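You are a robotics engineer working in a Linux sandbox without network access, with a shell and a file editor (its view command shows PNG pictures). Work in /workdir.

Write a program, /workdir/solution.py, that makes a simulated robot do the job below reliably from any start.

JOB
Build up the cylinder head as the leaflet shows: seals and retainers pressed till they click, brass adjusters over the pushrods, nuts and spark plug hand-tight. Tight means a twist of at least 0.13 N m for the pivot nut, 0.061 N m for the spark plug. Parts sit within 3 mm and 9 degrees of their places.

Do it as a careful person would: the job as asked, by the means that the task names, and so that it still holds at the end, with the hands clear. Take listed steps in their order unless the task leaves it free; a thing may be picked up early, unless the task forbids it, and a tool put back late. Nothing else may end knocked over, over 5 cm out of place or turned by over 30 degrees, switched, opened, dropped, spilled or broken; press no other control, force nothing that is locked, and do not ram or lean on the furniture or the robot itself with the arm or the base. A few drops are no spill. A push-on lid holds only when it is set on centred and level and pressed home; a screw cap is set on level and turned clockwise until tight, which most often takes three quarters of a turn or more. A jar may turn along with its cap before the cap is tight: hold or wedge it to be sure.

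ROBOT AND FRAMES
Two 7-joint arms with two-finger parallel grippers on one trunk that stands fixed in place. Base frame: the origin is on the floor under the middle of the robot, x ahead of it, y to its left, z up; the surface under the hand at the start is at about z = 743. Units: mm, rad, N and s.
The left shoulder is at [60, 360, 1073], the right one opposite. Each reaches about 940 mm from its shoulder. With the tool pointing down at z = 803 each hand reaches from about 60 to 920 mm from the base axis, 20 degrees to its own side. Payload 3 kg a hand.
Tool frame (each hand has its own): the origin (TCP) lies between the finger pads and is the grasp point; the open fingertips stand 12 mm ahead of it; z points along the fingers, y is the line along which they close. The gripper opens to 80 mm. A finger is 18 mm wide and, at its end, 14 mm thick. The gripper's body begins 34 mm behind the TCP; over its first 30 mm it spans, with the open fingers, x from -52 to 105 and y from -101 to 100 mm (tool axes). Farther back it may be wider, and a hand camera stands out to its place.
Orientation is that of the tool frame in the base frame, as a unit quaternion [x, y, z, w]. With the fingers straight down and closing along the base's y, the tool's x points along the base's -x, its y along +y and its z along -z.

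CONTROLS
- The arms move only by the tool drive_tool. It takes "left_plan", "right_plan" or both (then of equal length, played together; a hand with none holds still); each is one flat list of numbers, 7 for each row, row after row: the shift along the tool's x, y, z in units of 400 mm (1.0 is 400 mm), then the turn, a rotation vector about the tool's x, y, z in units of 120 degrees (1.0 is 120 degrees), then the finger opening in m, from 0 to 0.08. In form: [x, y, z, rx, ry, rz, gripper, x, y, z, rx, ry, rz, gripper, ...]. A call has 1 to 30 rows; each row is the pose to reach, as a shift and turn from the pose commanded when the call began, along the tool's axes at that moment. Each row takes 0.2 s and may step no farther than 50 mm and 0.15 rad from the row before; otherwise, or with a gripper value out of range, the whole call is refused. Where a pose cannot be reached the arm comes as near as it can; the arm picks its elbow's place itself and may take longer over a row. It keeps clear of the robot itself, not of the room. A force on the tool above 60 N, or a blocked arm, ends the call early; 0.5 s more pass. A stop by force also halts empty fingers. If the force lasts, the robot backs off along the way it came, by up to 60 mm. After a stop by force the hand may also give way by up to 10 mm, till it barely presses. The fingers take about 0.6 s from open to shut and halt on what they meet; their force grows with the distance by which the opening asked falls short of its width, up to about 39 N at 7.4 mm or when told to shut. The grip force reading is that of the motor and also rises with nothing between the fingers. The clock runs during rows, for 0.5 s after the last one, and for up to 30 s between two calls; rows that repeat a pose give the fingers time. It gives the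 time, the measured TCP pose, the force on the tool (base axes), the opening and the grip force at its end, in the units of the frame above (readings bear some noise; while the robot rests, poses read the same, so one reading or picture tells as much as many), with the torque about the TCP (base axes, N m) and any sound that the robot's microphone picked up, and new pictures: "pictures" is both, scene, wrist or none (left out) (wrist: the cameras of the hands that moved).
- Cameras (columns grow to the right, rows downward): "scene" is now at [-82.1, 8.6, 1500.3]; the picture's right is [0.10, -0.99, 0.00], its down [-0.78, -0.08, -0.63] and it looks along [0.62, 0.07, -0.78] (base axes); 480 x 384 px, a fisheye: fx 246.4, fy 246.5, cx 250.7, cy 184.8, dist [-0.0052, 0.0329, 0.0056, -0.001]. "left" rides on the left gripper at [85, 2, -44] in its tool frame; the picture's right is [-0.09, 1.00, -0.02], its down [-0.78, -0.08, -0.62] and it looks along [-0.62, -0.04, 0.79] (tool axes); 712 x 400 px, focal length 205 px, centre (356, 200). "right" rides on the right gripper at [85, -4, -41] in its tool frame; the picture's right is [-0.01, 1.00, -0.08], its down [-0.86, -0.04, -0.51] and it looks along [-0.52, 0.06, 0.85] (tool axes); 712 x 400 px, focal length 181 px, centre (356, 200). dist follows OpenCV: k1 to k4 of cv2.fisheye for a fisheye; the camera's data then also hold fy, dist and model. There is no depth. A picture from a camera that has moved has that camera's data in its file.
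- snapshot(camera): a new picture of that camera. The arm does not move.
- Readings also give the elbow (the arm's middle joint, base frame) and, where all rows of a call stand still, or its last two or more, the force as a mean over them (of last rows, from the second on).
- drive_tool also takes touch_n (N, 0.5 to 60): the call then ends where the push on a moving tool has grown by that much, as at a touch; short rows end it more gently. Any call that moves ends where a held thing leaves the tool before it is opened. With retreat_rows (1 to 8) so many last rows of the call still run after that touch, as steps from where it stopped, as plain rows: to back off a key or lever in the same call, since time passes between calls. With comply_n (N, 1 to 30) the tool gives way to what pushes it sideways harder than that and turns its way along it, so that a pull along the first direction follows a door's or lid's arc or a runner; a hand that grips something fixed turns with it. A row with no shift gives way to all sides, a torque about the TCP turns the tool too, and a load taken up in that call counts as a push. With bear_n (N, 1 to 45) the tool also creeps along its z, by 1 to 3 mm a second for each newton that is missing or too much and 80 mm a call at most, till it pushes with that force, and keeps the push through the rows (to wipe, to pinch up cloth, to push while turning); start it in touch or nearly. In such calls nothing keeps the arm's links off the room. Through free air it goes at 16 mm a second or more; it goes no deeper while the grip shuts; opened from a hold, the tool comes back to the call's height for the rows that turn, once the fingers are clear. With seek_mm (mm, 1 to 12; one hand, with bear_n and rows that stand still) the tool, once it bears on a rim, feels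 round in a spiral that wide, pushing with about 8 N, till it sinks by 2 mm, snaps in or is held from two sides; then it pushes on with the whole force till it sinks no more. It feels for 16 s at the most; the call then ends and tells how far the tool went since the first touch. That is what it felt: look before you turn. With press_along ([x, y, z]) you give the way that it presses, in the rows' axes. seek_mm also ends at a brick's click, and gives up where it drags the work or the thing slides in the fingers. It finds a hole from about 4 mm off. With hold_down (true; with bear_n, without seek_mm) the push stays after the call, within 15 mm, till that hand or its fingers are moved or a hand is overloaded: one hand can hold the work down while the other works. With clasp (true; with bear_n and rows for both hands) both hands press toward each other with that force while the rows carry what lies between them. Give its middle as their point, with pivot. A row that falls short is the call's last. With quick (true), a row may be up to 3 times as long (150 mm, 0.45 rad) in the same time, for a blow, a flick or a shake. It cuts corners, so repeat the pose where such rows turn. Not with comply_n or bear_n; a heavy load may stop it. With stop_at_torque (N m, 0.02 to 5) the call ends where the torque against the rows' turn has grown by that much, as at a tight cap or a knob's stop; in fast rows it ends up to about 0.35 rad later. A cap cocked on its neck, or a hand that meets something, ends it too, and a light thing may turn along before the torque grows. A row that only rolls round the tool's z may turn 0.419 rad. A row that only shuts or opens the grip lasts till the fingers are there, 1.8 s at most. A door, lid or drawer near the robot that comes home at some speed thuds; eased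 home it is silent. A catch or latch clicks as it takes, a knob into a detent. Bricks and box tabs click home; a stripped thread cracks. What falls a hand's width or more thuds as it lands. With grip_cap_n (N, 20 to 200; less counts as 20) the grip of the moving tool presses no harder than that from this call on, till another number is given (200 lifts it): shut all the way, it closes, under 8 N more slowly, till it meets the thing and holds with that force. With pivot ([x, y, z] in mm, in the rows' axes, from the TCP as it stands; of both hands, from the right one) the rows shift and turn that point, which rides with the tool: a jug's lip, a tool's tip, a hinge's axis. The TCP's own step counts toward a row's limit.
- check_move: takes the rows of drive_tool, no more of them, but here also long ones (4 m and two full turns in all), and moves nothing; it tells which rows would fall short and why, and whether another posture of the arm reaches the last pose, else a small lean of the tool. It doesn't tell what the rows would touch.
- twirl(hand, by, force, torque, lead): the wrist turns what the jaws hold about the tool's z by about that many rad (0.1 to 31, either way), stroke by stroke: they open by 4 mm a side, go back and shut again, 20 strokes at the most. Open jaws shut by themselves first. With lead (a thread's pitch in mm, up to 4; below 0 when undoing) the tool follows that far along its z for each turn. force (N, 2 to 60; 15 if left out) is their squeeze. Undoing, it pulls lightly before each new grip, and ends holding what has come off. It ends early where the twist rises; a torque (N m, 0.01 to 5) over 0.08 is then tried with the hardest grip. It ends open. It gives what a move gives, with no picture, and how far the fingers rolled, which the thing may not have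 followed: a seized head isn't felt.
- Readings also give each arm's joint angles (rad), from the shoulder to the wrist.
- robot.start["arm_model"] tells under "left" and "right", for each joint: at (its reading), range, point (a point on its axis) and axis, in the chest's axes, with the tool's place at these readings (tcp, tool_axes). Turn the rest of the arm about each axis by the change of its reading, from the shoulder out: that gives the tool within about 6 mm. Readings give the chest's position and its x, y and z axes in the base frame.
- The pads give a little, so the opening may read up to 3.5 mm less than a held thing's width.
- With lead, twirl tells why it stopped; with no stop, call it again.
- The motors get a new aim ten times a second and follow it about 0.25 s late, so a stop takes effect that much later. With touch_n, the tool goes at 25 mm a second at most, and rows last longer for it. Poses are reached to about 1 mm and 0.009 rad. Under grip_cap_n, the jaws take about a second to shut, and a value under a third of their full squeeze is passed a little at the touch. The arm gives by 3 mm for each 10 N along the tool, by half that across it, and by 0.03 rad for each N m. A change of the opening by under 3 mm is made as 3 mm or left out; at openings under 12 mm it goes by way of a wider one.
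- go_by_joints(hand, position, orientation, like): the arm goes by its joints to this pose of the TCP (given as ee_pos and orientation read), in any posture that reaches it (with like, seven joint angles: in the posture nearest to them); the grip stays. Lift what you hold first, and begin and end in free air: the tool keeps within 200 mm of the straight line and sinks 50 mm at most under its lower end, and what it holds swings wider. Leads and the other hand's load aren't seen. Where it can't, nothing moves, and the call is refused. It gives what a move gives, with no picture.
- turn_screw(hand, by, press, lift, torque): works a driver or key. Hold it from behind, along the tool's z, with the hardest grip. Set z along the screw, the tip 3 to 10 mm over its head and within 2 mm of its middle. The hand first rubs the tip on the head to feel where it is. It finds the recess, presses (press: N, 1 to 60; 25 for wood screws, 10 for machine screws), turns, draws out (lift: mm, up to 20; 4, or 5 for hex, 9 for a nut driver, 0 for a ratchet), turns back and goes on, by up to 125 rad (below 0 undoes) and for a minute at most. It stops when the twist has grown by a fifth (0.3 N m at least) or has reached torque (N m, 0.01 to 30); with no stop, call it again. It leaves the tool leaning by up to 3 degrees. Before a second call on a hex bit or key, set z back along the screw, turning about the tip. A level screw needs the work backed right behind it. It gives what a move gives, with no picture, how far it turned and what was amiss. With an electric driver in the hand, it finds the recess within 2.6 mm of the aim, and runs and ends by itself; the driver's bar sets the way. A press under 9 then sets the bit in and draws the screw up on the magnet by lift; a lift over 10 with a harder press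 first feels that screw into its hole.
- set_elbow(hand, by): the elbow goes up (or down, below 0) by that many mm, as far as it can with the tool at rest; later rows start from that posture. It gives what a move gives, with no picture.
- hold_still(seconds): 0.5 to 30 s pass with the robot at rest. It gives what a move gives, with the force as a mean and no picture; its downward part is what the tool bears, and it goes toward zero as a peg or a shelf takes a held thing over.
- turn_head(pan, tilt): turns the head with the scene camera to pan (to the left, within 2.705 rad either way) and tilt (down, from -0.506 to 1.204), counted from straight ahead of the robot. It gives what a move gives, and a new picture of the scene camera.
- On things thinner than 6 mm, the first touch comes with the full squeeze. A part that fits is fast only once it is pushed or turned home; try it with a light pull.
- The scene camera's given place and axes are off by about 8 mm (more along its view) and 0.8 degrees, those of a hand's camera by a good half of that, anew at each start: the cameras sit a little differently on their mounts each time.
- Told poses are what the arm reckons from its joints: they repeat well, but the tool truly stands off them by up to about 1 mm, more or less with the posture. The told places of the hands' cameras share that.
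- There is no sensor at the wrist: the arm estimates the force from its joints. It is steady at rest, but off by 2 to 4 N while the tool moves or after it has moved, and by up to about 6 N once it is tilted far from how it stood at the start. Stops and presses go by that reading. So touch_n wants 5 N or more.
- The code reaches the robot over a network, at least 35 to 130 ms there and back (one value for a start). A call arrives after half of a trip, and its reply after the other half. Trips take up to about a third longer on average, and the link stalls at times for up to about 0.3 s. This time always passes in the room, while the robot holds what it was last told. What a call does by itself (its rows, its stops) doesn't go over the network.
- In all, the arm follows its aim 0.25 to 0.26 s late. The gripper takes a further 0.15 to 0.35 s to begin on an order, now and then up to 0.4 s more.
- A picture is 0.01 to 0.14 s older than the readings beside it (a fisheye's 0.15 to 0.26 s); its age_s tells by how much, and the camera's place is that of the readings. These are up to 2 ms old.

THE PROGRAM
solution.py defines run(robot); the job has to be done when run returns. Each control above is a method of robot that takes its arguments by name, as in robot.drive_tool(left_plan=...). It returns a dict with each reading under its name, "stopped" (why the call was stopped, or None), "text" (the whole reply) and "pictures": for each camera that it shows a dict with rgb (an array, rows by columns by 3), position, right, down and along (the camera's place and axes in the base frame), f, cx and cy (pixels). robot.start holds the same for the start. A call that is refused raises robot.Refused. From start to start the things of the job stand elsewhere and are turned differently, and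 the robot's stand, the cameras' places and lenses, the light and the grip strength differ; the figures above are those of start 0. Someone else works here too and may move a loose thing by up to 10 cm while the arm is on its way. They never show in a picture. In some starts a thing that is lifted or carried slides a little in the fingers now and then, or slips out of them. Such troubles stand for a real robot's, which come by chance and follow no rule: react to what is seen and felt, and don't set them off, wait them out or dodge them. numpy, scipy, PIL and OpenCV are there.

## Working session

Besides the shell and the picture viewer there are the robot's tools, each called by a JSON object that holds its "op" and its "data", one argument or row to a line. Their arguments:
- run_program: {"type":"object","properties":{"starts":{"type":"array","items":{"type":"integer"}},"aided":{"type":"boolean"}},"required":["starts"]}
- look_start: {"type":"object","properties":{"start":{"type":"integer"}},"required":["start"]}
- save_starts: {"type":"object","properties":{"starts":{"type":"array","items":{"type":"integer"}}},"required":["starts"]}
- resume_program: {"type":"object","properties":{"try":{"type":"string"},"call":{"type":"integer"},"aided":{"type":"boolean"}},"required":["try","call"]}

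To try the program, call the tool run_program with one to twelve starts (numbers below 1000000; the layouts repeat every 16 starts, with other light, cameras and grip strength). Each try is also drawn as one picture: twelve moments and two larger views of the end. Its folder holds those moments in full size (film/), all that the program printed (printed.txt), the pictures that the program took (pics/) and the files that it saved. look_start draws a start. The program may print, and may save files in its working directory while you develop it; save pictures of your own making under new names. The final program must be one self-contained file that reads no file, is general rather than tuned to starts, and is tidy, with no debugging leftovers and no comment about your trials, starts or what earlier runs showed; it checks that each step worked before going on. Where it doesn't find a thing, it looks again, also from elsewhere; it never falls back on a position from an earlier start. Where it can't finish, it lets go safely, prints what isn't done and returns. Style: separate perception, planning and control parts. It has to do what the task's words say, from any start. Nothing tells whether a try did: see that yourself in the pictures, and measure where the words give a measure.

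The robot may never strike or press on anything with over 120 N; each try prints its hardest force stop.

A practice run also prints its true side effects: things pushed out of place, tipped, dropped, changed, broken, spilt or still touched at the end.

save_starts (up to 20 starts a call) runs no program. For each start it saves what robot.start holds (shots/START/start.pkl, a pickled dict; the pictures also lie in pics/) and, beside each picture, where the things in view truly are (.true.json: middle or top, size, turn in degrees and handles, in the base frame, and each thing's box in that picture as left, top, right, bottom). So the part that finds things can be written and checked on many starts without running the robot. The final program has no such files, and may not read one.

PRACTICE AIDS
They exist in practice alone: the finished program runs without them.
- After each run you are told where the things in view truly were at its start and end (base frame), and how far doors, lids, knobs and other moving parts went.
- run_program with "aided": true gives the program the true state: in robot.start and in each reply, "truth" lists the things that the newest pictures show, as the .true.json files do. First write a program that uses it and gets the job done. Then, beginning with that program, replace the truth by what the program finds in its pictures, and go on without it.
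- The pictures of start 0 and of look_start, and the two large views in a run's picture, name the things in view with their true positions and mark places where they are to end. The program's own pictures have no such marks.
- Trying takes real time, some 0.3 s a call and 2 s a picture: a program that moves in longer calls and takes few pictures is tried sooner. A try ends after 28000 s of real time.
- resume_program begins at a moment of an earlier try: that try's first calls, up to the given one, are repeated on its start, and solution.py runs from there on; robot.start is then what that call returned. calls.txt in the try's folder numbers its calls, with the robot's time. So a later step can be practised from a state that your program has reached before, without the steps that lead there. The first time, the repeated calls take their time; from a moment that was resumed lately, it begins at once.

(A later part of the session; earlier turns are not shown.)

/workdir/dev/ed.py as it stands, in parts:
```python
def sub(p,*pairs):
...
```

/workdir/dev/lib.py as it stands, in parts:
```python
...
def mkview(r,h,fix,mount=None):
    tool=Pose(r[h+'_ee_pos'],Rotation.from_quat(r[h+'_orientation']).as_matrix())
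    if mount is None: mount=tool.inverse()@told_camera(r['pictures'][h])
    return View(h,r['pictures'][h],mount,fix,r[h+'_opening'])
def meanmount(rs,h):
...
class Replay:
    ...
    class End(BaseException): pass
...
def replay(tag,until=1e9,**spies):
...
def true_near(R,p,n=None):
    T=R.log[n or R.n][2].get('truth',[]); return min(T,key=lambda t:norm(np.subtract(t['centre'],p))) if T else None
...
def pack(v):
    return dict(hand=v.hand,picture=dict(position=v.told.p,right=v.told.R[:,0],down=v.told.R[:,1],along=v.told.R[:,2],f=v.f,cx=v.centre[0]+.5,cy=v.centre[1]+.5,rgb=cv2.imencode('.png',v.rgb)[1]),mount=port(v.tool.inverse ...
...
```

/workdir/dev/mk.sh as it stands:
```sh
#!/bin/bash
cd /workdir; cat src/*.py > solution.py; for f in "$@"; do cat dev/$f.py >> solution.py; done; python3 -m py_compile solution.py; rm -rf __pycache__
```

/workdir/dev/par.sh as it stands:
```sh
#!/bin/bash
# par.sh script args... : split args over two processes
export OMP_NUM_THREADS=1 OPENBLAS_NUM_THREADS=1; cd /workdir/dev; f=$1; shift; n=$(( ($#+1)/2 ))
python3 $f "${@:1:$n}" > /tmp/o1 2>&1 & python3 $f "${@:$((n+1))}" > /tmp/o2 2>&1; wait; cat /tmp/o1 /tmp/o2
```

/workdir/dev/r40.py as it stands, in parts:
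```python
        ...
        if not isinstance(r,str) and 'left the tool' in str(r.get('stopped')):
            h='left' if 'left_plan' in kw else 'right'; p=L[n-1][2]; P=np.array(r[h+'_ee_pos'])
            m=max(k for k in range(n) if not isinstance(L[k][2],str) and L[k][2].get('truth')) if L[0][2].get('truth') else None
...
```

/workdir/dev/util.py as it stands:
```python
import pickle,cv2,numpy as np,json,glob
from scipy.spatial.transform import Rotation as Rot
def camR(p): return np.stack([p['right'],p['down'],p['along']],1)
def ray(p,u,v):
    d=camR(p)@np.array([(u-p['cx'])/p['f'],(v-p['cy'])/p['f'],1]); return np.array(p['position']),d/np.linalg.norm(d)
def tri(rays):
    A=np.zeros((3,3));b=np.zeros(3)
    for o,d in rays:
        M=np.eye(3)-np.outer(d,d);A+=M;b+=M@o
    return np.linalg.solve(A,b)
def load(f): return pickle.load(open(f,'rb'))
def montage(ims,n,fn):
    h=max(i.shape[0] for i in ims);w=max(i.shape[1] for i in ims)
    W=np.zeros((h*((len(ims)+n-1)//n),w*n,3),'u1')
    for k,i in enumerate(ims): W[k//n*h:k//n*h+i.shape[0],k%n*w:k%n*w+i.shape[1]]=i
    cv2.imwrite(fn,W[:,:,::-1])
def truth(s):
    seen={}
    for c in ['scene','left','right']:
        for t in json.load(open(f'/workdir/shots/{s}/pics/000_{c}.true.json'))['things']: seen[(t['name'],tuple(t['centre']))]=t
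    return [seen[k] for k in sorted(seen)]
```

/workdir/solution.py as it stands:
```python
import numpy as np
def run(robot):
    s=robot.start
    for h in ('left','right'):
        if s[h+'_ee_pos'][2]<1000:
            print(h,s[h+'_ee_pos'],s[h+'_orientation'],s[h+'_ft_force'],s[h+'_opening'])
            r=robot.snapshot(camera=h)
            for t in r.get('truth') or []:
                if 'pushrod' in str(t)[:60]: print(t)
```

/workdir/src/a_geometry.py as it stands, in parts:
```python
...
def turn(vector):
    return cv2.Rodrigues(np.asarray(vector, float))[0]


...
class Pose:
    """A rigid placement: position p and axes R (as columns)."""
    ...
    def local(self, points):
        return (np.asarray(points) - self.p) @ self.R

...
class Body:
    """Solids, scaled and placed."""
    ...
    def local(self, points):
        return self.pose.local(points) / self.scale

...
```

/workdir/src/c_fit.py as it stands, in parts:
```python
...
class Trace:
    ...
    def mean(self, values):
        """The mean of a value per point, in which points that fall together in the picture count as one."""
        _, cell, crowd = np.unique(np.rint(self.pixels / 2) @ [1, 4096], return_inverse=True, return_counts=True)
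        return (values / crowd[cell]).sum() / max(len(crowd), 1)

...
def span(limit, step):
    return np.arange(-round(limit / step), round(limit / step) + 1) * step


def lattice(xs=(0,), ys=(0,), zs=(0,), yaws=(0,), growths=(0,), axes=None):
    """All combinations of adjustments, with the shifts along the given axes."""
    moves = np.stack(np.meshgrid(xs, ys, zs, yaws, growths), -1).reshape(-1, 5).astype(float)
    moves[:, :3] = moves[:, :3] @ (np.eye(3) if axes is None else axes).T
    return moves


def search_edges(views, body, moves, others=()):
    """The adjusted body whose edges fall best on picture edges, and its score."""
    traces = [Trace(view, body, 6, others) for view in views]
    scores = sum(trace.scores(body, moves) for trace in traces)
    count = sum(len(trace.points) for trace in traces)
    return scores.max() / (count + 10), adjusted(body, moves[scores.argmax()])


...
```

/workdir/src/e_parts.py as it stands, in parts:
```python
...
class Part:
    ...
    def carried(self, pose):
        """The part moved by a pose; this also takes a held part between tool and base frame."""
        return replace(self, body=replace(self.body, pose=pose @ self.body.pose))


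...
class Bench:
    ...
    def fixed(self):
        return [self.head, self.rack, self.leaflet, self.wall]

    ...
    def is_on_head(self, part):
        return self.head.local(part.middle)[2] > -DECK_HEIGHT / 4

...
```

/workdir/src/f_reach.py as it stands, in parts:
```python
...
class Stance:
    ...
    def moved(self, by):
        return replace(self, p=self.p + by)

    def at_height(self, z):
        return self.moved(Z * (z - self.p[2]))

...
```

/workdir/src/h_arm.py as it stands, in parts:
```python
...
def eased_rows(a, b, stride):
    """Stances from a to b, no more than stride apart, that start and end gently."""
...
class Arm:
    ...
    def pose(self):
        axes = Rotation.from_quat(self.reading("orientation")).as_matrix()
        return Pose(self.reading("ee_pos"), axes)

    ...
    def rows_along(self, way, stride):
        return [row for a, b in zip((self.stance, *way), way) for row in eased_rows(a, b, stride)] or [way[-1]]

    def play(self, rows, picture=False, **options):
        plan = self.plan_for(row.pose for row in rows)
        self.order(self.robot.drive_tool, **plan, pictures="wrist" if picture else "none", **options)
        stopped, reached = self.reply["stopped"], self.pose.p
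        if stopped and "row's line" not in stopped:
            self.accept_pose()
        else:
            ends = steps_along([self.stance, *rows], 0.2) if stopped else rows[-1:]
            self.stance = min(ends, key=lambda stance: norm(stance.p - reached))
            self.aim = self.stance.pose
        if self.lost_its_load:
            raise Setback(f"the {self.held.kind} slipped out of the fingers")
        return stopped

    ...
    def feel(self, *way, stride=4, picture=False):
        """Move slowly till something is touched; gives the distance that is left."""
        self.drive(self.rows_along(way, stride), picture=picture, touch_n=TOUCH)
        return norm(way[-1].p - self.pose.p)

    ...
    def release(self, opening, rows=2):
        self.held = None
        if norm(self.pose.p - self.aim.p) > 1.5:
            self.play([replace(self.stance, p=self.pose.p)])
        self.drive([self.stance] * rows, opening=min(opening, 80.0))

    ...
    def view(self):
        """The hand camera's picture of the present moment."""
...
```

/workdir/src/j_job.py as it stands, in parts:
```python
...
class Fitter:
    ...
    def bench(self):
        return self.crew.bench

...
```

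```bash
cd /workdir/dev && cat > t53.py <<'EOF'
from lib import *
rows=[]
for d in sorted(glob.glob('/workdir/runs/0[23]*/log.pkl')):
    tag=d.split('/')[3]
    if tag[:3] not in ('023','024','025','026','028','030','035'): continue
    L=load(d); out=[]
    for n,(name,kw,r) in enumerate(L):
        if name!='drive_tool' or isinstance(r,str): continue
        h='left' if 'left_plan' in kw else 'right'
        if len(kw[h+'_plan'])==14 and kw[h+'_plan'][-1]==0 and r['pictures'] and 3<r[h+'_opening']<6.5 and r[h+'_ee_pos'][2]>800:
            T=[t for t in r.get('truth',[]) if t['name']=='pushrod' and t['tilt']<10]
            if not T: continue
            tool=Pose(r[h+'_ee_pos'],Rotation.from_quat(r[h+'_orientation']).as_matrix())
            t=min(T,key=lambda t:norm(np.subtract(t['centre'],tool.p)))
            seeks=sum('seek_mm' in L[k][1] for k in range(n,min(n+10,len(L))))
            out.append('%d x%+.1f y%+.1f t%d%s'%(n,*tool.local(t['centre'])[:2],t['tilt'],' SEEK'*seeks))
    print(tag,' | '.join(out))
EOF
python3 t53.py | awk '{printf "%s\n",$0}' | cut -c1-110 | column -c 200
```

```text
bash: column: command not found
```

```bash
cd /workdir/dev && python3 t53.py > /tmp/t53.txt; grep -o 'x[+-][0-9.]*' /tmp/t53.txt | tr -d x | python3 -c "
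import sys,numpy as np
x=np.array([float(l) for l in sys.stdin]); print(len(x),x.mean(),x.std(),np.histogram(x,np.arange(-5.5,6,1))[0])"; grep -E 'SEEK|x[+-][2-9]' /tmp/t53.txt; python3 - <<'EOF'
import json,glob,numpy as np
for f in sorted(glob.glob('/workdir/runs/034_start1007/pics/1[45]*_right.json')):
    j=json.load(open(f)); print(f[-14:],j['position'],np.round(j['along'],2))
EOF
```

```text
111 0.6702702702702701 2.737283278503305 [ 0  0  1  3 25 38 16  8  7  3  0]
023_start101 117 x+0.1 y+0.3 t1 | 180 x-0.2 y+0.8 t1 | 192 x-0.5 y-0.1 t2 SEEK
023_start104 246 x-0.9 y-0.8 t1 | 258 x+2.9 y-0.4 t1
023_start105 156 x+5.8 y-0.4 t0 | 190 x+0.1 y-0.3 t0 | 204 x+3.9 y+0.3 t0
023_start107 136 x+3.0 y-0.2 t0 | 149 x+1.1 y+0.3 t0
023_start108 136 x+6.3 y-0.4 t0 SEEK | 149 x+2.5 y-0.5 t0
024_start107 372 x+11.9 y+0.1 t0 | 385 x+2.2 y+0.1 t0
024_start108 466 x+9.3 y+0.4 t0 SEEK | 479 x+2.7 y-0.3 t0
024_start110 427 x+4.2 y+0.5 t0 SEEK | 441 x-1.9 y+0.4 t0
025_start89 159 x+5.9 y-0.6 t0 | 173 x+2.0 y-0.8 t0 | 219 x+1.5 y-0.7 t0
025_start91 160 x+3.1 y+0.3 t0 | 169 x+1.1 y+0.5 t0
026_start113 19 x-2.9 y-0.6 t0 | 59 x-0.5 y-0.8 t0
026_start119 19 x+3.1 y-0.7 t0 | 28 x-0.7 y-0.1 t0
028_start117 19 x+0.7 y-0.0 t1 | 28 x+1.6 y-0.4 t4 SEEK SEEK
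028_start122 19 x+3.0 y-0.7 t1 | 47 x+3.9 y-0.1 t0 SEEK
028_start124 20 x+7.6 y+0.1 t0 | 47 x+7.3 y+0.6 t0
030_start137 150 x-7.5 y+0.9 t0 | 168 x-0.2 y+0.1 t0 | 209 x-0.2 y+0.7 t0
035_start1005 48 x-8.4 y-0.4 t0 | 68 x-1.9 y+0.1 t0 | 172 x+0.1 y-0.2 t0 | 184 x+0.1 y-0.8 t0
148_right.json [548.8, -353.1, 925.8] [ 0.55 -0.05 -0.83]
149_right.json [551.6, -353.3, 875.8] [ 0.55 -0.05 -0.83]
150_right.json [551.6, -353.3, 875.8] [ 0.55 -0.05 -0.83]
152_right.json [542.8, -58.6, 961.5] [ 0.54 -0.07 -0.84]
```

```bash
cd /workdir/dev && ls ../keep | sed 's/_.*//' | sort | uniq -c | tr '\n' ' '; python3 - <<'EOF'
from lib import *
ims=[]
for k in (148,149,150,152):
    f=f'/workdir/runs/034_start1007/pics/{k}_right'; j=json.load(open(f+'.json')); im=cv2.imread(f+'.png')[:,:,::-1]
    im=im[130:360,300:410]; im=np.uint8(255*(im/255.)**0.8)
    ims.append(np.ascontiguousarray(cv2.resize(im,None,fx=3,fy=3,interpolation=cv2.INTER_CUBIC)[::-1,::-1]))
montage(ims,4,'/workdir/v/a.png')
EOF
sed -n 140,260p ../src/g_ways.py
```

```text
      1 cal0.pkl       1 cal10.pkl       1 cal11.pkl       1 cal12.pkl       1 cal13.pkl       1 cal14.pkl       1 cal18.pkl       1 cal3.pkl       1 cal33.pkl       1 cal38.pkl       1 cal4.pkl       1 cal5.pkl       1 cal7.pkl       1 cal8.pkl       1 cal9.pkl      31 ev      29 find       1 fix0.pkl       1 fix10.pkl       1 fix11.pkl       1 fix12.pkl       1 fix13.pkl       1 fix14.pkl       1 fix18.pkl       1 fix3.pkl       1 fix33.pkl       1 fix38.pkl       1 fix4.pkl       1 fix5.pkl       1 fix7.pkl       1 fix8.pkl       1 fix9.pkl      38 held      47 leaf      27 look       3 rodfail       3 rods       1 solution       3 src     for (cost, centre, yaw, width), degrees in itertools.product(grip_lines(part), tilts):
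        tilt = rad(degrees)
        tips = max(foot + 0.8, centre[2] - 10) if part.lying else foot + FITTINGS[part.kind].tips * part.body.scale
        tcp = centre + turn(Z * yaw) @ X * 6 * np.sin(tilt) * (not part.lying)
        yield cost + abs(degrees) / 10, Stance(tcp, yaw, tilt).at_height(tips + tip_depth(tilt)), width


class Planner:
    """Plans the handling of one part among all the other things."""

    TILTS = (0, -6, 6, -12, 12, -18, 18, -24, 24, 32, 38, 45)
    LEVEL = dict(zip(TILTS, TILTS))
    RIGHTING = ({48: -27, -27: 48}, {48: -24, -24: 48}, {45: -21, -21: 45}, {-18: 45})

    def __init__(self, bench, cameras, part=None, active=None):
        self.bench, self.cameras, self.active = bench, cameras, active
        self.room = Room(bench, cameras, but=part)
        self.facing = heading(bench.head.pose.R[:, 0])

    def in_sight(self, hand, stance, part):
        eye, top = stance.pose.apply(self.cameras[hand].p), part.middle * [1, 1, 0] + Z * part.shell[:, 2].max()
        return self.bench.is_on_head(part) or not any(body.hides(eye, top[None]).any() for body in self.bench.fixed)

    def squares_up(self, stance, part):
        """Whether the shutting fingers can swing a pushrod nearly square to them; other parts are short enough."""
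        skew = abs(skew_in(stance.pose, part))
        if part.kind != "pushrod" or skew < 0.1:
            return True
        swept = [squared_up(stance.pose, part, angle / skew) for angle in np.arange(0, skew - 0.2, rad(15))]
        rooms = [self.room.relief.headroom(turned.shell, 0) for turned in swept]
        return abs(stance.tilt) < rad(25) and min(rooms) > min(rooms[0], 0) - 3

    def grasps(self, part, tilts=TILTS, margins=(ROOMY, TIGHT)):
        """Feasible grasps of a resting part: roomy and easy ones, and those of the active hand, first."""
        options = []
        for (cost, grip, width), hand in itertools.product(ways_to_grip(part, tilts), HANDS):
            stance = stance_for(hand, grip.p, grip.yaw, grip.tilt)
            if in_reach(hand, stance) and wrist_bend(hand, stance) > -0.15:
                cost += strain(hand, stance) + 0.15 * abs(stance.yaw - self.facing) + 0.3 * (hand != self.active)
                cost += 12 * abs(stance.tilt * skew_in(stance.pose, part))  # the pads might ride up on the part
                options += [(cost + 1.5 * (margin < ROOMY), hand, stance, width, margin) for margin in margins]
        for _, hand, stance, width, margin in sorted(options, key=lambda option: option[0]):
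            opening = min(max(width, skewed_width(stance.pose, part)) + (9 if margin < ROOMY else 18), 80.0)
            if (self.room.admits(hand, stance, opening, margin, LOOK_RISE) and self.squares_up(stance, part)
                    and self.in_sight(hand, stance.moved(Z * LOOK_RISE * (margin < ROOMY)), part)):
                gripped = squared_up(stance.pose, part) if part.kind == "pushrod" else part
                yield Grasp(hand, stance, width, opening, gripped.carried(stance.pose.inverse()))

    def seatings(self, hand, held, spot):
        """Feasible stances in which the hand holds a part seated at a spot of the head."""
        head, fitting = self.bench.head, FITTINGS[held.kind]
        yaws = self.facing + rad(np.arange(0, 360, 360 if held.kind == "rocker" else 15))
        stances = [seat_stance(hand, held, head, spot, yaw) for yaw in yaws]
        options = [(strain(hand, s) + 0.5 * abs(s.yaw - self.facing) + extra, s, margin)
                   for s in stances for extra, margin in ((0, ROOMY), (0.1 + abs(s.tilt), SNUG))]
        rise = (fitting.mouth - fitting.seated) * head.scale + HOVER
        for _, stance, margin in sorted(options, key=lambda option: option[0]):
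            if self.room.admits(hand, stance, fitting.width * head.scale + RELEASE, margin, rise):
                yield stance

    def direct_ways(self, part, spot, margins=(ROOMY, TIGHT)):
        """Pairs of a grasp and a seating with which a part goes straight to its place."""
        fitting, hopeless = FITTINGS[part.kind], set()
        lean = np.degrees(np.arccos(np.clip(part.uprightness, -1, 1)))
        tilts = [t for t in self.TILTS if abs(t - lean) <= fitting.steepest]
        for grasp in self.grasps(part, tilts, margins):
            tilt, held = round(np.degrees(upright_tilt(grasp.held))), grasp.held.body.pose
            key = grasp.hand, tilt, round(held.p[0]), part.kind == "rocker" and held.R[0, 0] > 0
            if abs(tilt) <= fitting.steepest and grasp.width < 1.2 * fitting.width and key not in hopeless:
                seatings = list(itertools.islice(self.seatings(grasp.hand, grasp.held, spot), 3))
                yield from ((grasp, seating) for seating in seatings)
                if not seatings:
                    hopeless.add(key)

    @cached_property
    def free_spots(self):
        """Bare spots well within the table, those that suit both hands first."""
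        frame, disc = self.bench.head.pose.at_height(self.bench.level + 1), Round(40, 0, 1).shell(12)
        spots = frame.apply(grid(span(200, 40), span(320, 40), 0)).reshape(-1, 3)
        spots = [s for s in spots
                 if overhang(self.bench.table, s) < -80 and self.room.relief.headroom(s + disc, WIDE) > 0]
        return sorted(spots, key=lambda s: max(norm(s - shoulder) for shoulder in SHOULDER.values()))[:10]

    def set_downs(self, hand, held, width, tilt):
        """Stances with a given tilt that rest a held part on a free spot."""
        margin = ROOMY if rad(-22) < tilt < rad(46) else TIGHT
        for place, degrees in itertools.product(self.free_spots, (0, 45, -45, 90, -90, 135, -135, 180)):
            yaw = self.facing + rad(degrees)
            turned = held.carried(Pose(R=attitude(yaw, tilt)))
            stance = stance_for(hand, place - turned.middle, yaw, tilt)
            stance = stance.at_height(self.bench.level + max(-turned.shell[:, 2].min(), tip_depth(tilt)))
            if strain(hand, stance) < 0.3 and self.room.admits(hand, stance, min(width + 12, 80), margin, LOOK_RISE):
                yield stance

    def relays(self, part, tilts=LEVEL, wanted=bool, margins=(ROOMY, TIGHT)):
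        """Pairs of a grasp and a set-down after which the part rests as wanted; tilts pairs their tilts."""
        def ends_well(released):
            after = come_to_rest(released, self.bench.level)
            steady = abs(after.body.pose.R[2] @ released.body.pose.R[2]) > 0.85 and np.ptp(after.shell[:, 2]) < 32
            return steady and wanted(after)

        hopeless = set()
        for grasp in self.grasps(part, list(tilts), margins):
            tilt = tilts[round(np.degrees(grasp.stance.tilt))]
            if part.kind == "pushrod":
                tilt = np.clip(round(wrap(np.degrees(upright_tilt(grasp.held)) - 90, 180)), -21, 45)  # laid flat
            key = grasp.hand, tilt, round(grasp.width), part.lying and upright_tilt(grasp.held) > 0
            if key not in hopeless:
                stances = itertools.islice(self.set_downs(grasp.hand, grasp.held, grasp.width, rad(tilt)), 24)
                stances = list(itertools.islice((s for s in stances if ends_well(grasp.held.carried(s.pose))), 2))
                yield from ((grasp, stance) for stance in stances)
                if not stances:
                    hopeless.add(key)

    def rightings(self, part):
        for tilts in self.RIGHTING[2 * (part.kind != "retainer" or part.lying):]:  # a disc needs the fullest turn
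            yield from self.relays(part, tilts, lambda after: after.uprightness > part.uprightness + 0.5)

    def relay_ways(self, part, spot):
        """Ways to set a part down where it can be gripped better, or more nearly upright if it has tumbled."""
        if part.kind in HOLDS or part.uprightness > 0.5:
```

View /workdir/v/a.png

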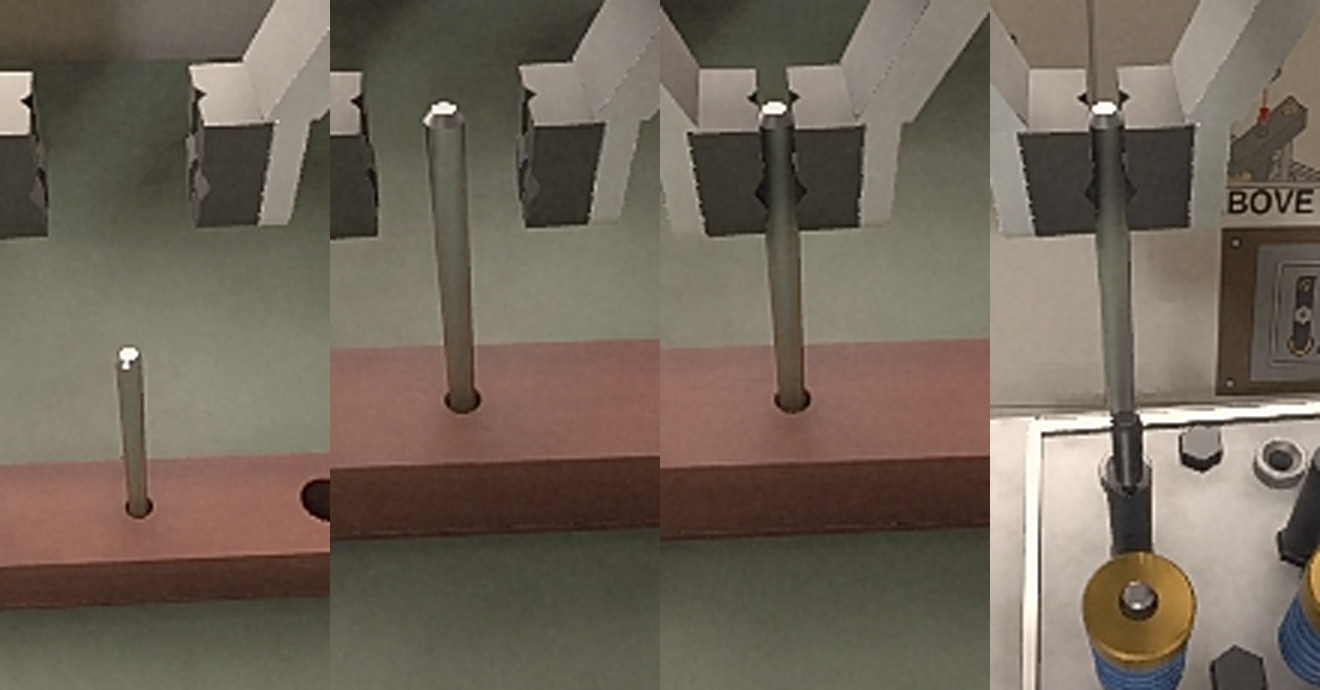

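```bash
cd /workdir/dev && python3 - <<'EOF'
import json,glob,numpy as np,os
for f in sorted(glob.glob('/workdir/runs/034_start1005/pics/2[0-9]*.json')):
    j=json.load(open(f)); print(os.path.basename(f)[:5],np.round(j['position']).astype(int),np.round(j['along'],2),end=' | ')
EOF
cat > r46.py <<'EOF'
from lib import *
import io,contextlib,copy
for tag in sys.argv[1:]:
    E=[]; pb=lambda b:(b.pose.p.copy(),b.pose.R.copy(),b.scale)
    def s1(R,r,views,part,bench):
        if part.is_standing_rod and not bench.is_on_head(part) and r is not None:
            E.append(dict(tag=tag,n=R.n,views=views,before=pb(part.body),seen=pb(r.body),part=part,fixed=[pb(b) for b in bench.fixed[:3]],level=bench.level,true=true_near(R,part.middle)))
    def s2(R,r,view,part):
        if E and E[-1].get('part') is part: 
            e=E[-1]; del e['part']; e['refit']=pb(part.body); e['held']=pb(r.carried(view.tool).body); e['views']=[pack(v) for v in e['views']+[view]]; e['true2']=true_near(R,part.middle)
            for v in e['views']: v['mount']=(v['mount'].p,v['mount'].R)
            if sum('held' in e for e in E)>=2: raise R.End()
    try:
        with contextlib.redirect_stdout(io.StringIO()): R=replay(tag,260,sighted=s1,squeezed=s2)
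    except Exception as ex: print(tag,repr(ex)[:80])
    E=[e for e in E if 'held' in e]; pickle.dump(E,open(f'/workdir/keep/rodpick_{tag}.pkl','wb')); print(tag,len(E),end='; ',flush=True)
EOF
(./par.sh r46.py $(cd ../runs; ls -d 030_* 035_* 023_* 025_start9[689] 025_start111 024_start10[37] 022_start{53,76,83,92,95,97}) > /tmp/r46.txt 2>&1 &)
```

```text
203_l [481  65 961] [ 0.49  0.11 -0.87] | 207_r [ 612 -155  930] [ 0.59  0.14 -0.8 ] | 208_r [ 613 -154  881] [ 0.59  0.14 -0.8 ] | 210_r [ 613 -155  881] [ 0.59  0.14 -0.8 ] | 212_r [527 123 976] [ 0.58  0.18 -0.8 ] | 231_r [ 597 -103  930] [ 0.59  0.13 -0.8 ] | 232_r [ 598 -102  880] [ 0.59  0.13 -0.8 ] | 233_r [ 598 -102  880] [ 0.59  0.13 -0.8 ] | 235_r [530 124 975] [ 0.58  0.17 -0.8 ] | 240_r [528 123 964] [ 0.57  0.17 -0.8 ] | 243_r [ 614 -152  930] [ 0.59  0.14 -0.8 ] | 244_r [ 615 -153  880] [ 0.59  0.14 -0.8 ] | 245_r [ 615 -153  880] [ 0.59  0.14 -0.8 ] | 247_r [539  79 974] [ 0.58  0.17 -0.8 ] | 266_r [ 613 -167  930] [ 0.57  0.2  -0.8 ] | 267_r [ 610 -170  881] [ 0.57  0.2  -0.8 ] | 268_r [ 610 -170  881] [ 0.57  0.2  -0.8 ] | 272_r [ 580 -174  960] [ 0.58  0.18 -0.79] | 273_r [ 701 -258  960] [-0.08  0.6  -0.8 ] | 274_r [610 -62 960] [ 0.44 -0.41 -0.8 ] | 276_r [ 620 -162  907] [ 0.41  0.12 -0.9 ] | 277_r [ 620 -160  858] [ 0.41  0.11 -0.9 ] | 279_r [ 620 -160  854] [ 0.41  0.12 -0.9 ] | 281_r [705  53 898] [-0.86  0.48 -0.18] | 288_r [694  59 964] [-0.54  0.29 -0.79] | 290_r [694  59 964] [-0.54  0.29 -0.79] | 292_r [341 170 853] [ 0.16  0.59 -0.8 ] | 293_r [343 169 802] [ 0.15  0.59 -0.8 ] | 294_r [343 169 802] [ 0.15  0.59 -0.8 ] | 296_r [501 117 957] [ 0.58  0.18 -0.79] | 
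```

{"op": "resume_program", "data": {
  "try": "034_start1005",
  "call": 177,
  "aided": true
}}

```text
start 1005: the program ran to its end; ended at 435 s after 1 calls; force stops 0; side effects: vg rod1 is still touched; picture: runs/038_start1005/film.png
truly, at the start (base frame, mm): valve spring middle [406.0, 20.0, 752.0], turned -131.0 degrees; pushrod middle [680.0, -87.0, 790.0], turned 104.0 degrees; rocker arm middle [684.0, 42.0, 766.0], turned 86.0 degrees; valve spring middle [418.0, 170.0, 752.0], turned 29.0 degrees; pushrod middle [692.0, -138.0, 790.0], turned 104.0 degrees; rocker arm middle [367.0, 249.0, 747.0], turned -18.0 degrees; spring retainer middle [475.0, 409.0, 742.0], turned -72.0 degrees; pivot nut middle [592.0, -130.0, 745.0], turned 79.0 degrees; stem seal middle [557.0, 421.0, 744.0], turned -20.0 degrees; spring retainer middle [377.0, 361.0, 742.0], turned -19.0 degrees; pivot nut middle [489.0, 41.0, 745.0], turned -116.0 degrees; spark plug middle [447.0, 327.0, 749.0], turned -107.0 degrees
truly, at the end (base frame, mm): valve spring middle [557.0, 133.0, 839.0], turned -131.0 degrees; pushrod middle [680.0, -86.0, 790.0], turned 105.0 degrees; rocker arm middle [684.0, 42.0, 766.0], turned 86.0 degrees; valve spring middle [567.0, 88.0, 839.0], turned 29.0 degrees; pushrod middle [608.0, 145.0, 882.0], turned 113.0 degrees; rocker arm middle [367.0, 249.0, 747.0], turned -18.0 degrees; spring retainer middle [557.0, 132.0, 858.0], turned -72.0 degrees; pivot nut middle [592.0, -130.0, 745.0], turned 79.0 degrees; spring retainer middle [568.0, 87.0, 858.0], turned -19.0 degrees; pivot nut middle [489.0, 41.0, 745.0], turned -116.0 degrees; spark plug middle [447.0, 327.0, 749.0], turned -107.0 degrees; leaflet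 middle [848.0, 96.0, 861.0], turned -80.0 degrees
right [609.7, 145.5, 922.3] [-0.119, 0.993, 0.002, -0.001] [-0.1, -0.8, -0.2] 6.1
{'name': 'pushrod', 'centre': [680.0, -86.0, 790.0], 'size': [6.0, 6.0, 95.0], 'yaw': 105.0, 'tilt': 0, 'foot_top_z': [742.0, 837.0]}
{'name': 'pushrod', 'centre': [608.0, 145.0, 882.0], 'size': [6.0, 6.0, 95.0], 'yaw': 113.0, 'tilt': 3, 'foot_top_z': [834.0, 930.0]}
```

```bash
cd /workdir/dev && cat ed.py; cat > x.py <<'EOF'
from ed import sub
sub('d_scene',
("""        moves = lattice(span(8, 2.7), span(50, 2), (0,), (0,), span(0.08, 0.01), face.pose.R @ upright.T)
        results.append(search_edges(views, face, moves, [head]))
""",
"""        for _ in range(2):
            sizes, axes = 1.02 + span(0.08, 0.0115), face.pose.R @ upright.T
            moves = lattice(span(9, 3), span(50, 2.5), (0,), span(0.06, 0.015), sizes - face.scale, axes)
            results.append(search_edges(views, face, moves, [head]))
            _, face = results[-1]
"""))
sub('g_plan',
("            yield [*way, b]\n","            yield [*way, b.at_height(max(b.p[2], heights[-1])), b]\n"),
('''        """Stances from a up, across and down to b, as well in reach as can be. A load stays low while it can."""
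''','''        """Stances from a up, across and down to b, as well in reach as can be.

        A load stays low while it can, and only the last leg of the descent comes close to anything.
        """
'''))
sub('h_arm',
("TOUCH = 7.0\n","TOUCH = 7.0\nCAREFUL_STRIDE = 10.0  # slow enough for a gentle stop on something unforeseen\n"),
('''    def rows_along(self, way, stride):
        return [row for a, b in zip((self.stance, *way), way) for row in eased_rows(a, b, stride)] or [way[-1]]
''','''    def rows_along(self, way, stride, last_stride=None):
        legs = zip((self.stance, *way), way, [stride] * (len(way) - 1) + [last_stride or stride])
        return [row for leg in legs for row in eased_rows(*leg)] or [way[-1]]
'''),
("    def go(self, *way, stride=45, opening=None, picture=False):","    def go(self, *way, stride=45, last_stride=None, opening=None, picture=False):"),
("self.rows_along(way, stride) + [way[-1]] * picture","self.rows_along(way, stride, last_stride) + [way[-1]] * picture"),
('''    def insert(self, height, near):
        """Lower the held part, feeling round for its stem or bore; gives whether it came near the height."""
''','''    def dip(self):
        """Try an upright pushrod at one place after another till its tip sinks into a bore.

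        Its tip is uncertain only along the pads, and dragged over a rim it would swing round between them.
        """
        start = self.stance
        for offset in (3, -3, 6, -6, 9, -9, 1.5, -1.5, 4.5, -4.5, 12, -12, 0):
            if self.feel(self.stance.moved(-24 * Z), stride=3) < 5:
                return True
            self.go(self.stance.at_height(start.p[2]), start.moved(turn(Z * start.yaw) @ X * offset), stride=5)
        return False

    def insert(self, height, near):
        """Lower the held part, feeling round for its stem or bore; gives whether it came near the height."""
        if self.held.carried(self.pose).is_standing_rod and not self.dip():
            return False
'''))
sub('i_crew',
("            arm.go(*way, opening=opening, picture=picture)\n","            arm.go(*way, last_stride=CAREFUL_STRIDE, opening=opening, picture=picture)\n"))
EOF
python3 x.py; cat > dipt.py <<'EOF'


def run(robot):
    arm=Arm(robot,'right'); arm.asked=0.0; arm.held_width=arm.opening
    arm.held=Part('pushrod',Body(SHAPES['pushrod'],Pose(Z*80,DOWN)))
    _play=arm.play
    def play(rows,picture=False,**k):
        r=_play(rows,picture,**k); print(len(rows),arm.pose.p,arm.force,list(k),str(r)[-130:-60]); return r
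    arm.play=play
    z=arm.pose.p[2]; s=1.06 if z>918 else 0.95
    arm.feel(arm.stance.moved(-2*Z),stride=1)
    print(arm.insert(z-5-56*s,5),z-5-56*s)
    show=lambda: print([t for t in robot.snapshot(camera='right')['truth'] if t['name']=='pushrod'])
    show(); arm.release(13.5); show()
EOF
./mk.sh dipt; cat /tmp/r46.txt
```

```text
def sub(p,*pairs):
    p='/workdir/src/'+p if '/' not in p else p; s=open(p).read()
    for a,b in pairs:
        if isinstance(a,tuple):
            i=s.index(a[0]); j=s.index(a[1],i) if a[1] else len(s); s=s[:i]+b+s[j:]
        else:
            assert a in s,a; s=s.replace(a,b,1)
    open(p,'w').write(s)Traceback (most recent call last):
  File "/workdir/dev/x.py", line 2, in <module>
    sub('d_scene',
    ~~~^^^^^^^^^^^
    ("""        moves = lattice(span(8, 2.7), span(50, 2), (0,), (0,), span(0.08, 0.01), face.pose.R @ upright.T)
    ^^^^^^^^^^^^^^^^^^^^^^^^^^^^^^^^^^^^^^^^^^^^^^^^^^^^^^^^^^^^^^^^^^^^^^^^^^^^^^^^^^^^^^^^^^^^^^^^^^^^^^^^^^^^^
    ...<6 lines>...
                _, face = results[-1]
                ^^^^^^^^^^^^^^^^^^^^^
    """))
    ^^^^^
  File "/workdir/dev/ed.py", line 2, in sub
    p='/workdir/src/'+p if '/' not in p else p; s=open(p).read()
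                                                  ~~~~^^^
FileNotFoundError: [Errno 2] No such file or directory: '/workdir/src/d_scene'
```

{"op": "resume_program", "data": {
  "try": "034_start1005",
  "call": 177,
  "aided": true
}}

```text
start 1005: the program ran to its end; ended at 477 s after 9 calls; force stops 0; side effects: the hand isn't clear of vg rod1; picture: runs/039_start1005/film.png
truly, at the start (base frame, mm): valve spring middle [406.0, 20.0, 752.0], turned -131.0 degrees; pushrod middle [680.0, -87.0, 790.0], turned 104.0 degrees; rocker arm middle [684.0, 42.0, 766.0], turned 86.0 degrees; valve spring middle [418.0, 170.0, 752.0], turned 29.0 degrees; pushrod middle [692.0, -138.0, 790.0], turned 104.0 degrees; rocker arm middle [367.0, 249.0, 747.0], turned -18.0 degrees; spring retainer middle [475.0, 409.0, 742.0], turned -72.0 degrees; pivot nut middle [592.0, -130.0, 745.0], turned 79.0 degrees; stem seal middle [557.0, 421.0, 744.0], turned -20.0 degrees; spring retainer middle [377.0, 361.0, 742.0], turned -19.0 degrees; pivot nut middle [489.0, 41.0, 745.0], turned -116.0 degrees; spark plug middle [447.0, 327.0, 749.0], turned -107.0 degrees
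truly, at the end (base frame, mm): valve spring middle [557.0, 133.0, 839.0], turned -131.0 degrees; pushrod middle [680.0, -86.0, 790.0], turned 105.0 degrees; rocker arm middle [684.0, 42.0, 766.0], turned 86.0 degrees; valve spring middle [567.0, 88.0, 839.0], turned 29.0 degrees; pushrod middle [611.0, 145.0, 819.0], turned 117.0 degrees; rocker arm middle [367.0, 249.0, 747.0], turned -18.0 degrees; spring retainer middle [557.0, 132.0, 858.0], turned -72.0 degrees; pivot nut middle [592.0, -130.0, 745.0], turned 79.0 degrees; spring retainer middle [568.0, 87.0, 858.0], turned -19.0 degrees; pivot nut middle [489.0, 41.0, 745.0], turned -116.0 degrees; spark plug middle [447.0, 327.0, 749.0], turned -107.0 degrees; leaflet middle [848.0, 96.0, 861.0], turned -80.0 degrees
2 [609.1 146.1 920.2] [-0.1 -0.4 -0.2] ['touch_n'] 
24 [609.1 146.3 918.8] [-0.7 -0.1 -0.4] ['touch_n'] the force on the tool changed by as much as was asked; the commanded p
8 [611.7 147.2 917.6] [-1.9 -1.   6.4] ['bear_n', 'press_along', 'seek_mm'] 
23 [612.  146.9 917.5] [0.  0.1 0.4] ['touch_n'] the force on the tool changed by as much as was asked; the commanded p
8 [618.7 145.7 908.2] [2.1 3.3 1.8] ['bear_n', 'press_along', 'seek_mm'] 
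20 [617.6 146.3 896.9] [-1.   1.3  1. ] ['touch_n'] the force on the tool changed by as much as was asked; the commanded p
False 857.9399999999999
[{'name': 'pushrod', 'centre': [680.0, -86.0, 790.0], 'size': [6.0, 6.0, 95.0], 'yaw': 105.0, 'tilt': 0, 'foot_top_z': [742.0, 837.0]}, {'name': 'pushrod', 'centre': [614.0, 146.0, 859.0], 'size': [6.0, 6.0, 95.0], 'yaw': 118.0, 'tilt': 6, 'foot_top_z': [811.0, 907.0]}]
2 [618.5 144.4 896.9] [ 0.6 -0.2  0.6] [] 
[{'name': 'pushrod', 'centre': [680.0, -86.0, 790.0], 'size': [6.0, 6.0, 95.0], 'yaw': 105.0, 'tilt': 0, 'foot_top_z': [742.0, 837.0]}, {'name': 'pushrod', 'centre': [611.0, 145.0, 819.0], 'size': [6.0, 6.0, 95.0], 'yaw': 117.0, 'tilt': 0, 'foot_top_z': [772.0, 867.0]}]
```

```bash
cd /workdir/dev && python3 - <<'EOF'
s=open('x.py').read()
for n in ('d_scene','g_plan','h_arm','i_crew'): s=s.replace(f"sub('{n}'",f"sub('{n}.py'")
i=s.index("('''    def insert(self"); j=s.index("sub('i_crew.py'")
s=s[:i]+'''("    def nudge(self",\'\'\'    def dip(self, height, near):
        """Lower an upright pushrod at one place after another till it finds its bore; gives whether it came near
        the height. Dragged round on the rim instead, it would swing between the pads."""
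        start = self.stance
        for offset in DIPS:
            self.feel(self.stance.at_height(height - 4), stride=3)
            if near < self.pose.p[2] - height < 1.55 * near:  # stuck aslant in the bore: stand it up
                self.feel(start.at_height(self.pose.p[2]), stride=2)
                self.feel(self.stance.at_height(height - 4), stride=3)
            if self.pose.p[2] - height < near:
                return True
            start = start.at_height(max(start.p[2], self.pose.p[2] + 4))
            self.go(self.stance.at_height(start.p[2]), start.moved(turn(Z * start.yaw) @ [*offset, 0]), stride=5)
        return False

    def nudge(self\'\'\'),
("CAREFUL_STRIDE = 10.0  # slow enough for a gentle stop on something unforeseen\\n","""CAREFUL_STRIDE = 10.0  # slow enough for a gentle stop on something unforeseen
# Where a pushrod is tried next, along and across the pads, after it has missed its bore.
DIPS = ((3, 0), (-3, 0), (6, 0), (-6, 0), (0, 2.5), (0, -2.5), (9, 0), (-9, 0), (12, 0), (-12, 0), (0, 0))
"""))
sub('j_job.py',
("""            if arm.insert(home.p[2], 12):
""","""            lower = arm.dip if arm.held.carried(home.pose).is_standing_rod else arm.insert
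            if lower(home.p[2], 12):
"""),
("""        with suppress(Setback):
            went_in = arm.insert(seat.p[2], min((fitting.mouth - fitting.seated) / 2 + 0.3, 5.0))
""","""        halfway = (fitting.mouth - fitting.seated) / 2 + 0.3
        with suppress(Setback):
            went_in = arm.dip(seat.p[2], halfway) if kind == "pushrod" else arm.insert(seat.p[2], min(halfway, 5.0))
"""))
'''+s[j:]
open('x.py','w').write(s)
EOF
python3 x.py && sed -i 's/arm.insert(z-5-56\*s,5)/arm.dip(z-5-56*s,28.3)/; s/str(r)\[-130:-60\]/bool(r)/' dipt.py && ./mk.sh dipt; cat /tmp/r46.txt
```

```text
022_start53 1; 022_start76 0; 022_start83 1; 022_start92 0; 022_start95 0; 022_start97 1; 023_start100 0; 023_start101 1; 023_start102 1; 023_start103 1; 023_start104 1; 023_start105 1; 023_start106 0; 023_start107 1; 023_start108 1; 023_start109 1; 024_start103 0; 024_start107 0; 025_start111 2; 025_start96 0; 025_start98 2; 025_start99 2; 030_start128 2; 030_start129 2; 030_start130 2; 030_start131 2; 030_start132 2; 030_start133 2; 030_start134 2; 030_start135 2; 030_start136 2; 030_start137 2; 035_start1005 2; 035_start1007 2; 
```

{"op": "resume_program", "data": {
  "try": "034_start1005",
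  "call": 177,
  "aided": true
}}

```text
start 1005: the program ran to its end; ended at 480 s after 26 calls; force stops 0; side effects: none; picture: runs/040_start1005/film.png
truly, at the start (base frame, mm): valve spring middle [406.0, 20.0, 752.0], turned -131.0 degrees; pushrod middle [680.0, -87.0, 790.0], turned 104.0 degrees; rocker arm middle [684.0, 42.0, 766.0], turned 86.0 degrees; valve spring middle [418.0, 170.0, 752.0], turned 29.0 degrees; pushrod middle [692.0, -138.0, 790.0], turned 104.0 degrees; rocker arm middle [367.0, 249.0, 747.0], turned -18.0 degrees; spring retainer middle [475.0, 409.0, 742.0], turned -72.0 degrees; pivot nut middle [592.0, -130.0, 745.0], turned 79.0 degrees; stem seal middle [557.0, 421.0, 744.0], turned -20.0 degrees; spring retainer middle [377.0, 361.0, 742.0], turned -19.0 degrees; pivot nut middle [489.0, 41.0, 745.0], turned -116.0 degrees; spark plug middle [447.0, 327.0, 749.0], turned -107.0 degrees
truly, at the end (base frame, mm): valve spring middle [557.0, 133.0, 839.0], turned -131.0 degrees; pushrod middle [680.0, -86.0, 790.0], turned 105.0 degrees; rocker arm middle [684.0, 41.0, 766.0], turned 84.0 degrees; valve spring middle [567.0, 88.0, 839.0], turned 29.0 degrees; pushrod middle [720.0, 101.0, 742.0], turned 10.0 degrees; rocker arm middle [367.0, 249.0, 747.0], turned -18.0 degrees; spring retainer middle [557.0, 132.0, 858.0], turned -72.0 degrees; pivot nut middle [592.0, -130.0, 745.0], turned 79.0 degrees; spring retainer middle [568.0, 87.0, 858.0], turned -19.0 degrees; pivot nut middle [489.0, 41.0, 745.0], turned -116.0 degrees; spark plug middle [447.0, 327.0, 749.0], turned -107.0 degrees; leaflet middle [848.0, 96.0, 861.0], turned -80.0 degrees
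2 [609.1 146.1 920.2] [-0.1 -0.4 -0.2] ['touch_n'] False
24 [609.1 146.3 918.8] [-0.7 -0.1 -0.4] ['touch_n'] True
5 [612.  146.9 923. ] [-0.7 -0.3 -1.6] [] False
25 [612.7 146.4 914.6] [ 0.5 -1.2 -1.1] ['touch_n'] True
7 [606.3 145.1 923.1] [ 1.8  0.  -0.4] [] False
25 [606.6 145.  919. ] [ 0.9 -0.8  0.8] ['touch_n'] True
7 [614.7 146.5 922.9] [-1.3 -0.6 -0.2] [] False
25 [614.9 147.2 915.3] [ 0.4 -1.2 -0.1] ['touch_n'] True
9 [603.9 144.4 923.4] [ 2.  -0.9 -1.1] [] False
25 [603.7 144.5 912.5] [1.  0.1 1.9] ['touch_n'] True
7 [608.6 147.4 922.7] [-0.4 -1.7  0.1] [] False
25 [608.7 147.7 918.6] [0.1 0.4 0.2] ['touch_n'] True
6 [610.3 143.  923. ] [ 0.4  0.6 -0.6] [] False
25 [610.3 143.5 918.7] [ 0.3 -0.4  1.2] ['touch_n'] True
7 [617.9 147.6 923. ] [-0.7 -0.8 -0.6] [] False
25 [618.3 148.2 918. ] [ 0.1 -0.5  0.4] ['touch_n'] True
9 [600.6 143.4 922.8] [ 0.5  0.7 -0.5] [] False
25 [600.9 143.8 912.4] [ 0.2 -0.5  1. ] ['touch_n'] True
11 [621.3 148.4 922.4] [-1.6 -0.5  0.4] [] False
25 [621.6 148.6 918.9] [-0.6 -0.8  1.6] ['touch_n'] True
10 [598.6 142.8 923. ] [ 0.7 -1.2  0. ] [] False
25 [598.  142.7 912.3] [ 0.4 -0.2  0.3] ['touch_n'] True
10 [609.5 145.4 922.5] [-1.3 -0.5 -0.4] [] False
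False 857.9399999999999
[{'name': 'pushrod', 'centre': [680.0, -86.0, 790.0], 'size': [6.0, 6.0, 95.0], 'yaw': 105.0, 'tilt': 0, 'foot_top_z': [742.0, 837.0]}, {'name': 'pushrod', 'centre': [607.0, 144.0, 882.0], 'size': [6.0, 6.0, 95.0], 'yaw': 118.0, 'tilt': 4, 'foot_top_z': [835.0, 930.0]}]
2 [609.4 145.4 922.7] [-1.3 -0.6  0. ] [] False
[{'name': 'pushrod', 'centre': [680.0, -86.0, 790.0], 'size': [6.0, 6.0, 95.0], 'yaw': 105.0, 'tilt': 0, 'foot_top_z': [742.0, 837.0]}, {'name': 'pushrod', 'centre': [717.0, 100.0, 743.0], 'size': [6.0, 6.0, 95.0], 'yaw': 10.0, 'tilt': 90, 'foot_top_z': [738.0, 747.0]}]
```

{"op": "resume_program", "data": {
  "try": "034_start1005",
  "call": 207,
  "aided": true
}}

```text
start 1005: the program ran to its end; ended at 570 s after 14 calls; force stops 0; side effects: the hand isn't clear of vg rod0; picture: runs/041_start1005/film.png
truly, at the start (base frame, mm): valve spring middle [406.0, 20.0, 752.0], turned -131.0 degrees; pushrod middle [680.0, -87.0, 790.0], turned 104.0 degrees; rocker arm middle [684.0, 42.0, 766.0], turned 86.0 degrees; valve spring middle [418.0, 170.0, 752.0], turned 29.0 degrees; pushrod middle [692.0, -138.0, 790.0], turned 104.0 degrees; rocker arm middle [367.0, 249.0, 747.0], turned -18.0 degrees; spring retainer middle [475.0, 409.0, 742.0], turned -72.0 degrees; pivot nut middle [592.0, -130.0, 745.0], turned 79.0 degrees; stem seal middle [557.0, 421.0, 744.0], turned -20.0 degrees; spring retainer middle [377.0, 361.0, 742.0], turned -19.0 degrees; pivot nut middle [489.0, 41.0, 745.0], turned -116.0 degrees; spark plug middle [447.0, 327.0, 749.0], turned -107.0 degrees
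truly, at the end (base frame, mm): valve spring middle [557.0, 133.0, 839.0], turned -131.0 degrees; pushrod middle [610.0, 145.0, 819.0], turned 110.0 degrees; rocker arm middle [684.0, 42.0, 766.0], turned 86.0 degrees; valve spring middle [567.0, 88.0, 839.0], turned 29.0 degrees; pushrod middle [621.0, 100.0, 819.0], turned 118.0 degrees; rocker arm middle [367.0, 249.0, 747.0], turned -18.0 degrees; spring retainer middle [557.0, 132.0, 858.0], turned -72.0 degrees; pivot nut middle [592.0, -130.0, 745.0], turned 79.0 degrees; spring retainer middle [568.0, 87.0, 858.0], turned -19.0 degrees; pivot nut middle [489.0, 41.0, 745.0], turned -116.0 degrees; spark plug middle [447.0, 327.0, 749.0], turned -107.0 degrees; leaflet middle [848.0, 96.0, 861.0], turned -80.0 degrees
2 [620.8 101.2 922.8] [-0.4  0.3  0.9] ['touch_n'] False
24 [621.  101.3 917.5] [0.2 0.5 0.4] ['touch_n'] True
4 [623.7 101.2 921.7] [-0.8 -0.8 -1.7] [] False
24 [623.8 101.3 917.3] [-0.2 -1.4  0.3] ['touch_n'] True
6 [617.7 100.  921.6] [ 0.9 -0.3  0.3] [] False
24 [618.  100.  911.1] [ 0.3 -0.4  1.2] ['touch_n'] True
8 [626.2 102.8 921.1] [-0.5 -0.5 -0.7] [] False
24 [627.  102.3 890.2] [-0.4  0.7  0.8] ['touch_n'] True
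4 [622.7 101.2 890.3] [3.3 0.6 1. ] ['touch_n'] False
14 [621.6 101.5 858.5] [-1.6 -0.8  6.1] ['touch_n'] False
True 858.9399999999999
[{'name': 'pushrod', 'centre': [610.0, 145.0, 819.0], 'size': [6.0, 6.0, 95.0], 'yaw': 110.0, 'tilt': 0, 'foot_top_z': [772.0, 867.0]}, {'name': 'pushrod', 'centre': [621.0, 101.0, 819.0], 'size': [6.0, 6.0, 95.0], 'yaw': 118.0, 'tilt': 1, 'foot_top_z': [772.0, 867.0]}]
1 [621.5 101.5 858.5] [-0.5 -0.1  1. ] [] False
2 [621.5 101.6 858.5] [-0.2  0.   0.4] [] False
[{'name': 'pushrod', 'centre': [610.0, 145.0, 819.0], 'size': [6.0, 6.0, 95.0], 'yaw': 110.0, 'tilt': 0, 'foot_top_z': [772.0, 867.0]}, {'name': 'pushrod', 'centre': [621.0, 100.0, 819.0], 'size': [6.0, 6.0, 95.0], 'yaw': 118.0, 'tilt': 0, 'foot_top_z': [772.0, 867.0]}]
```

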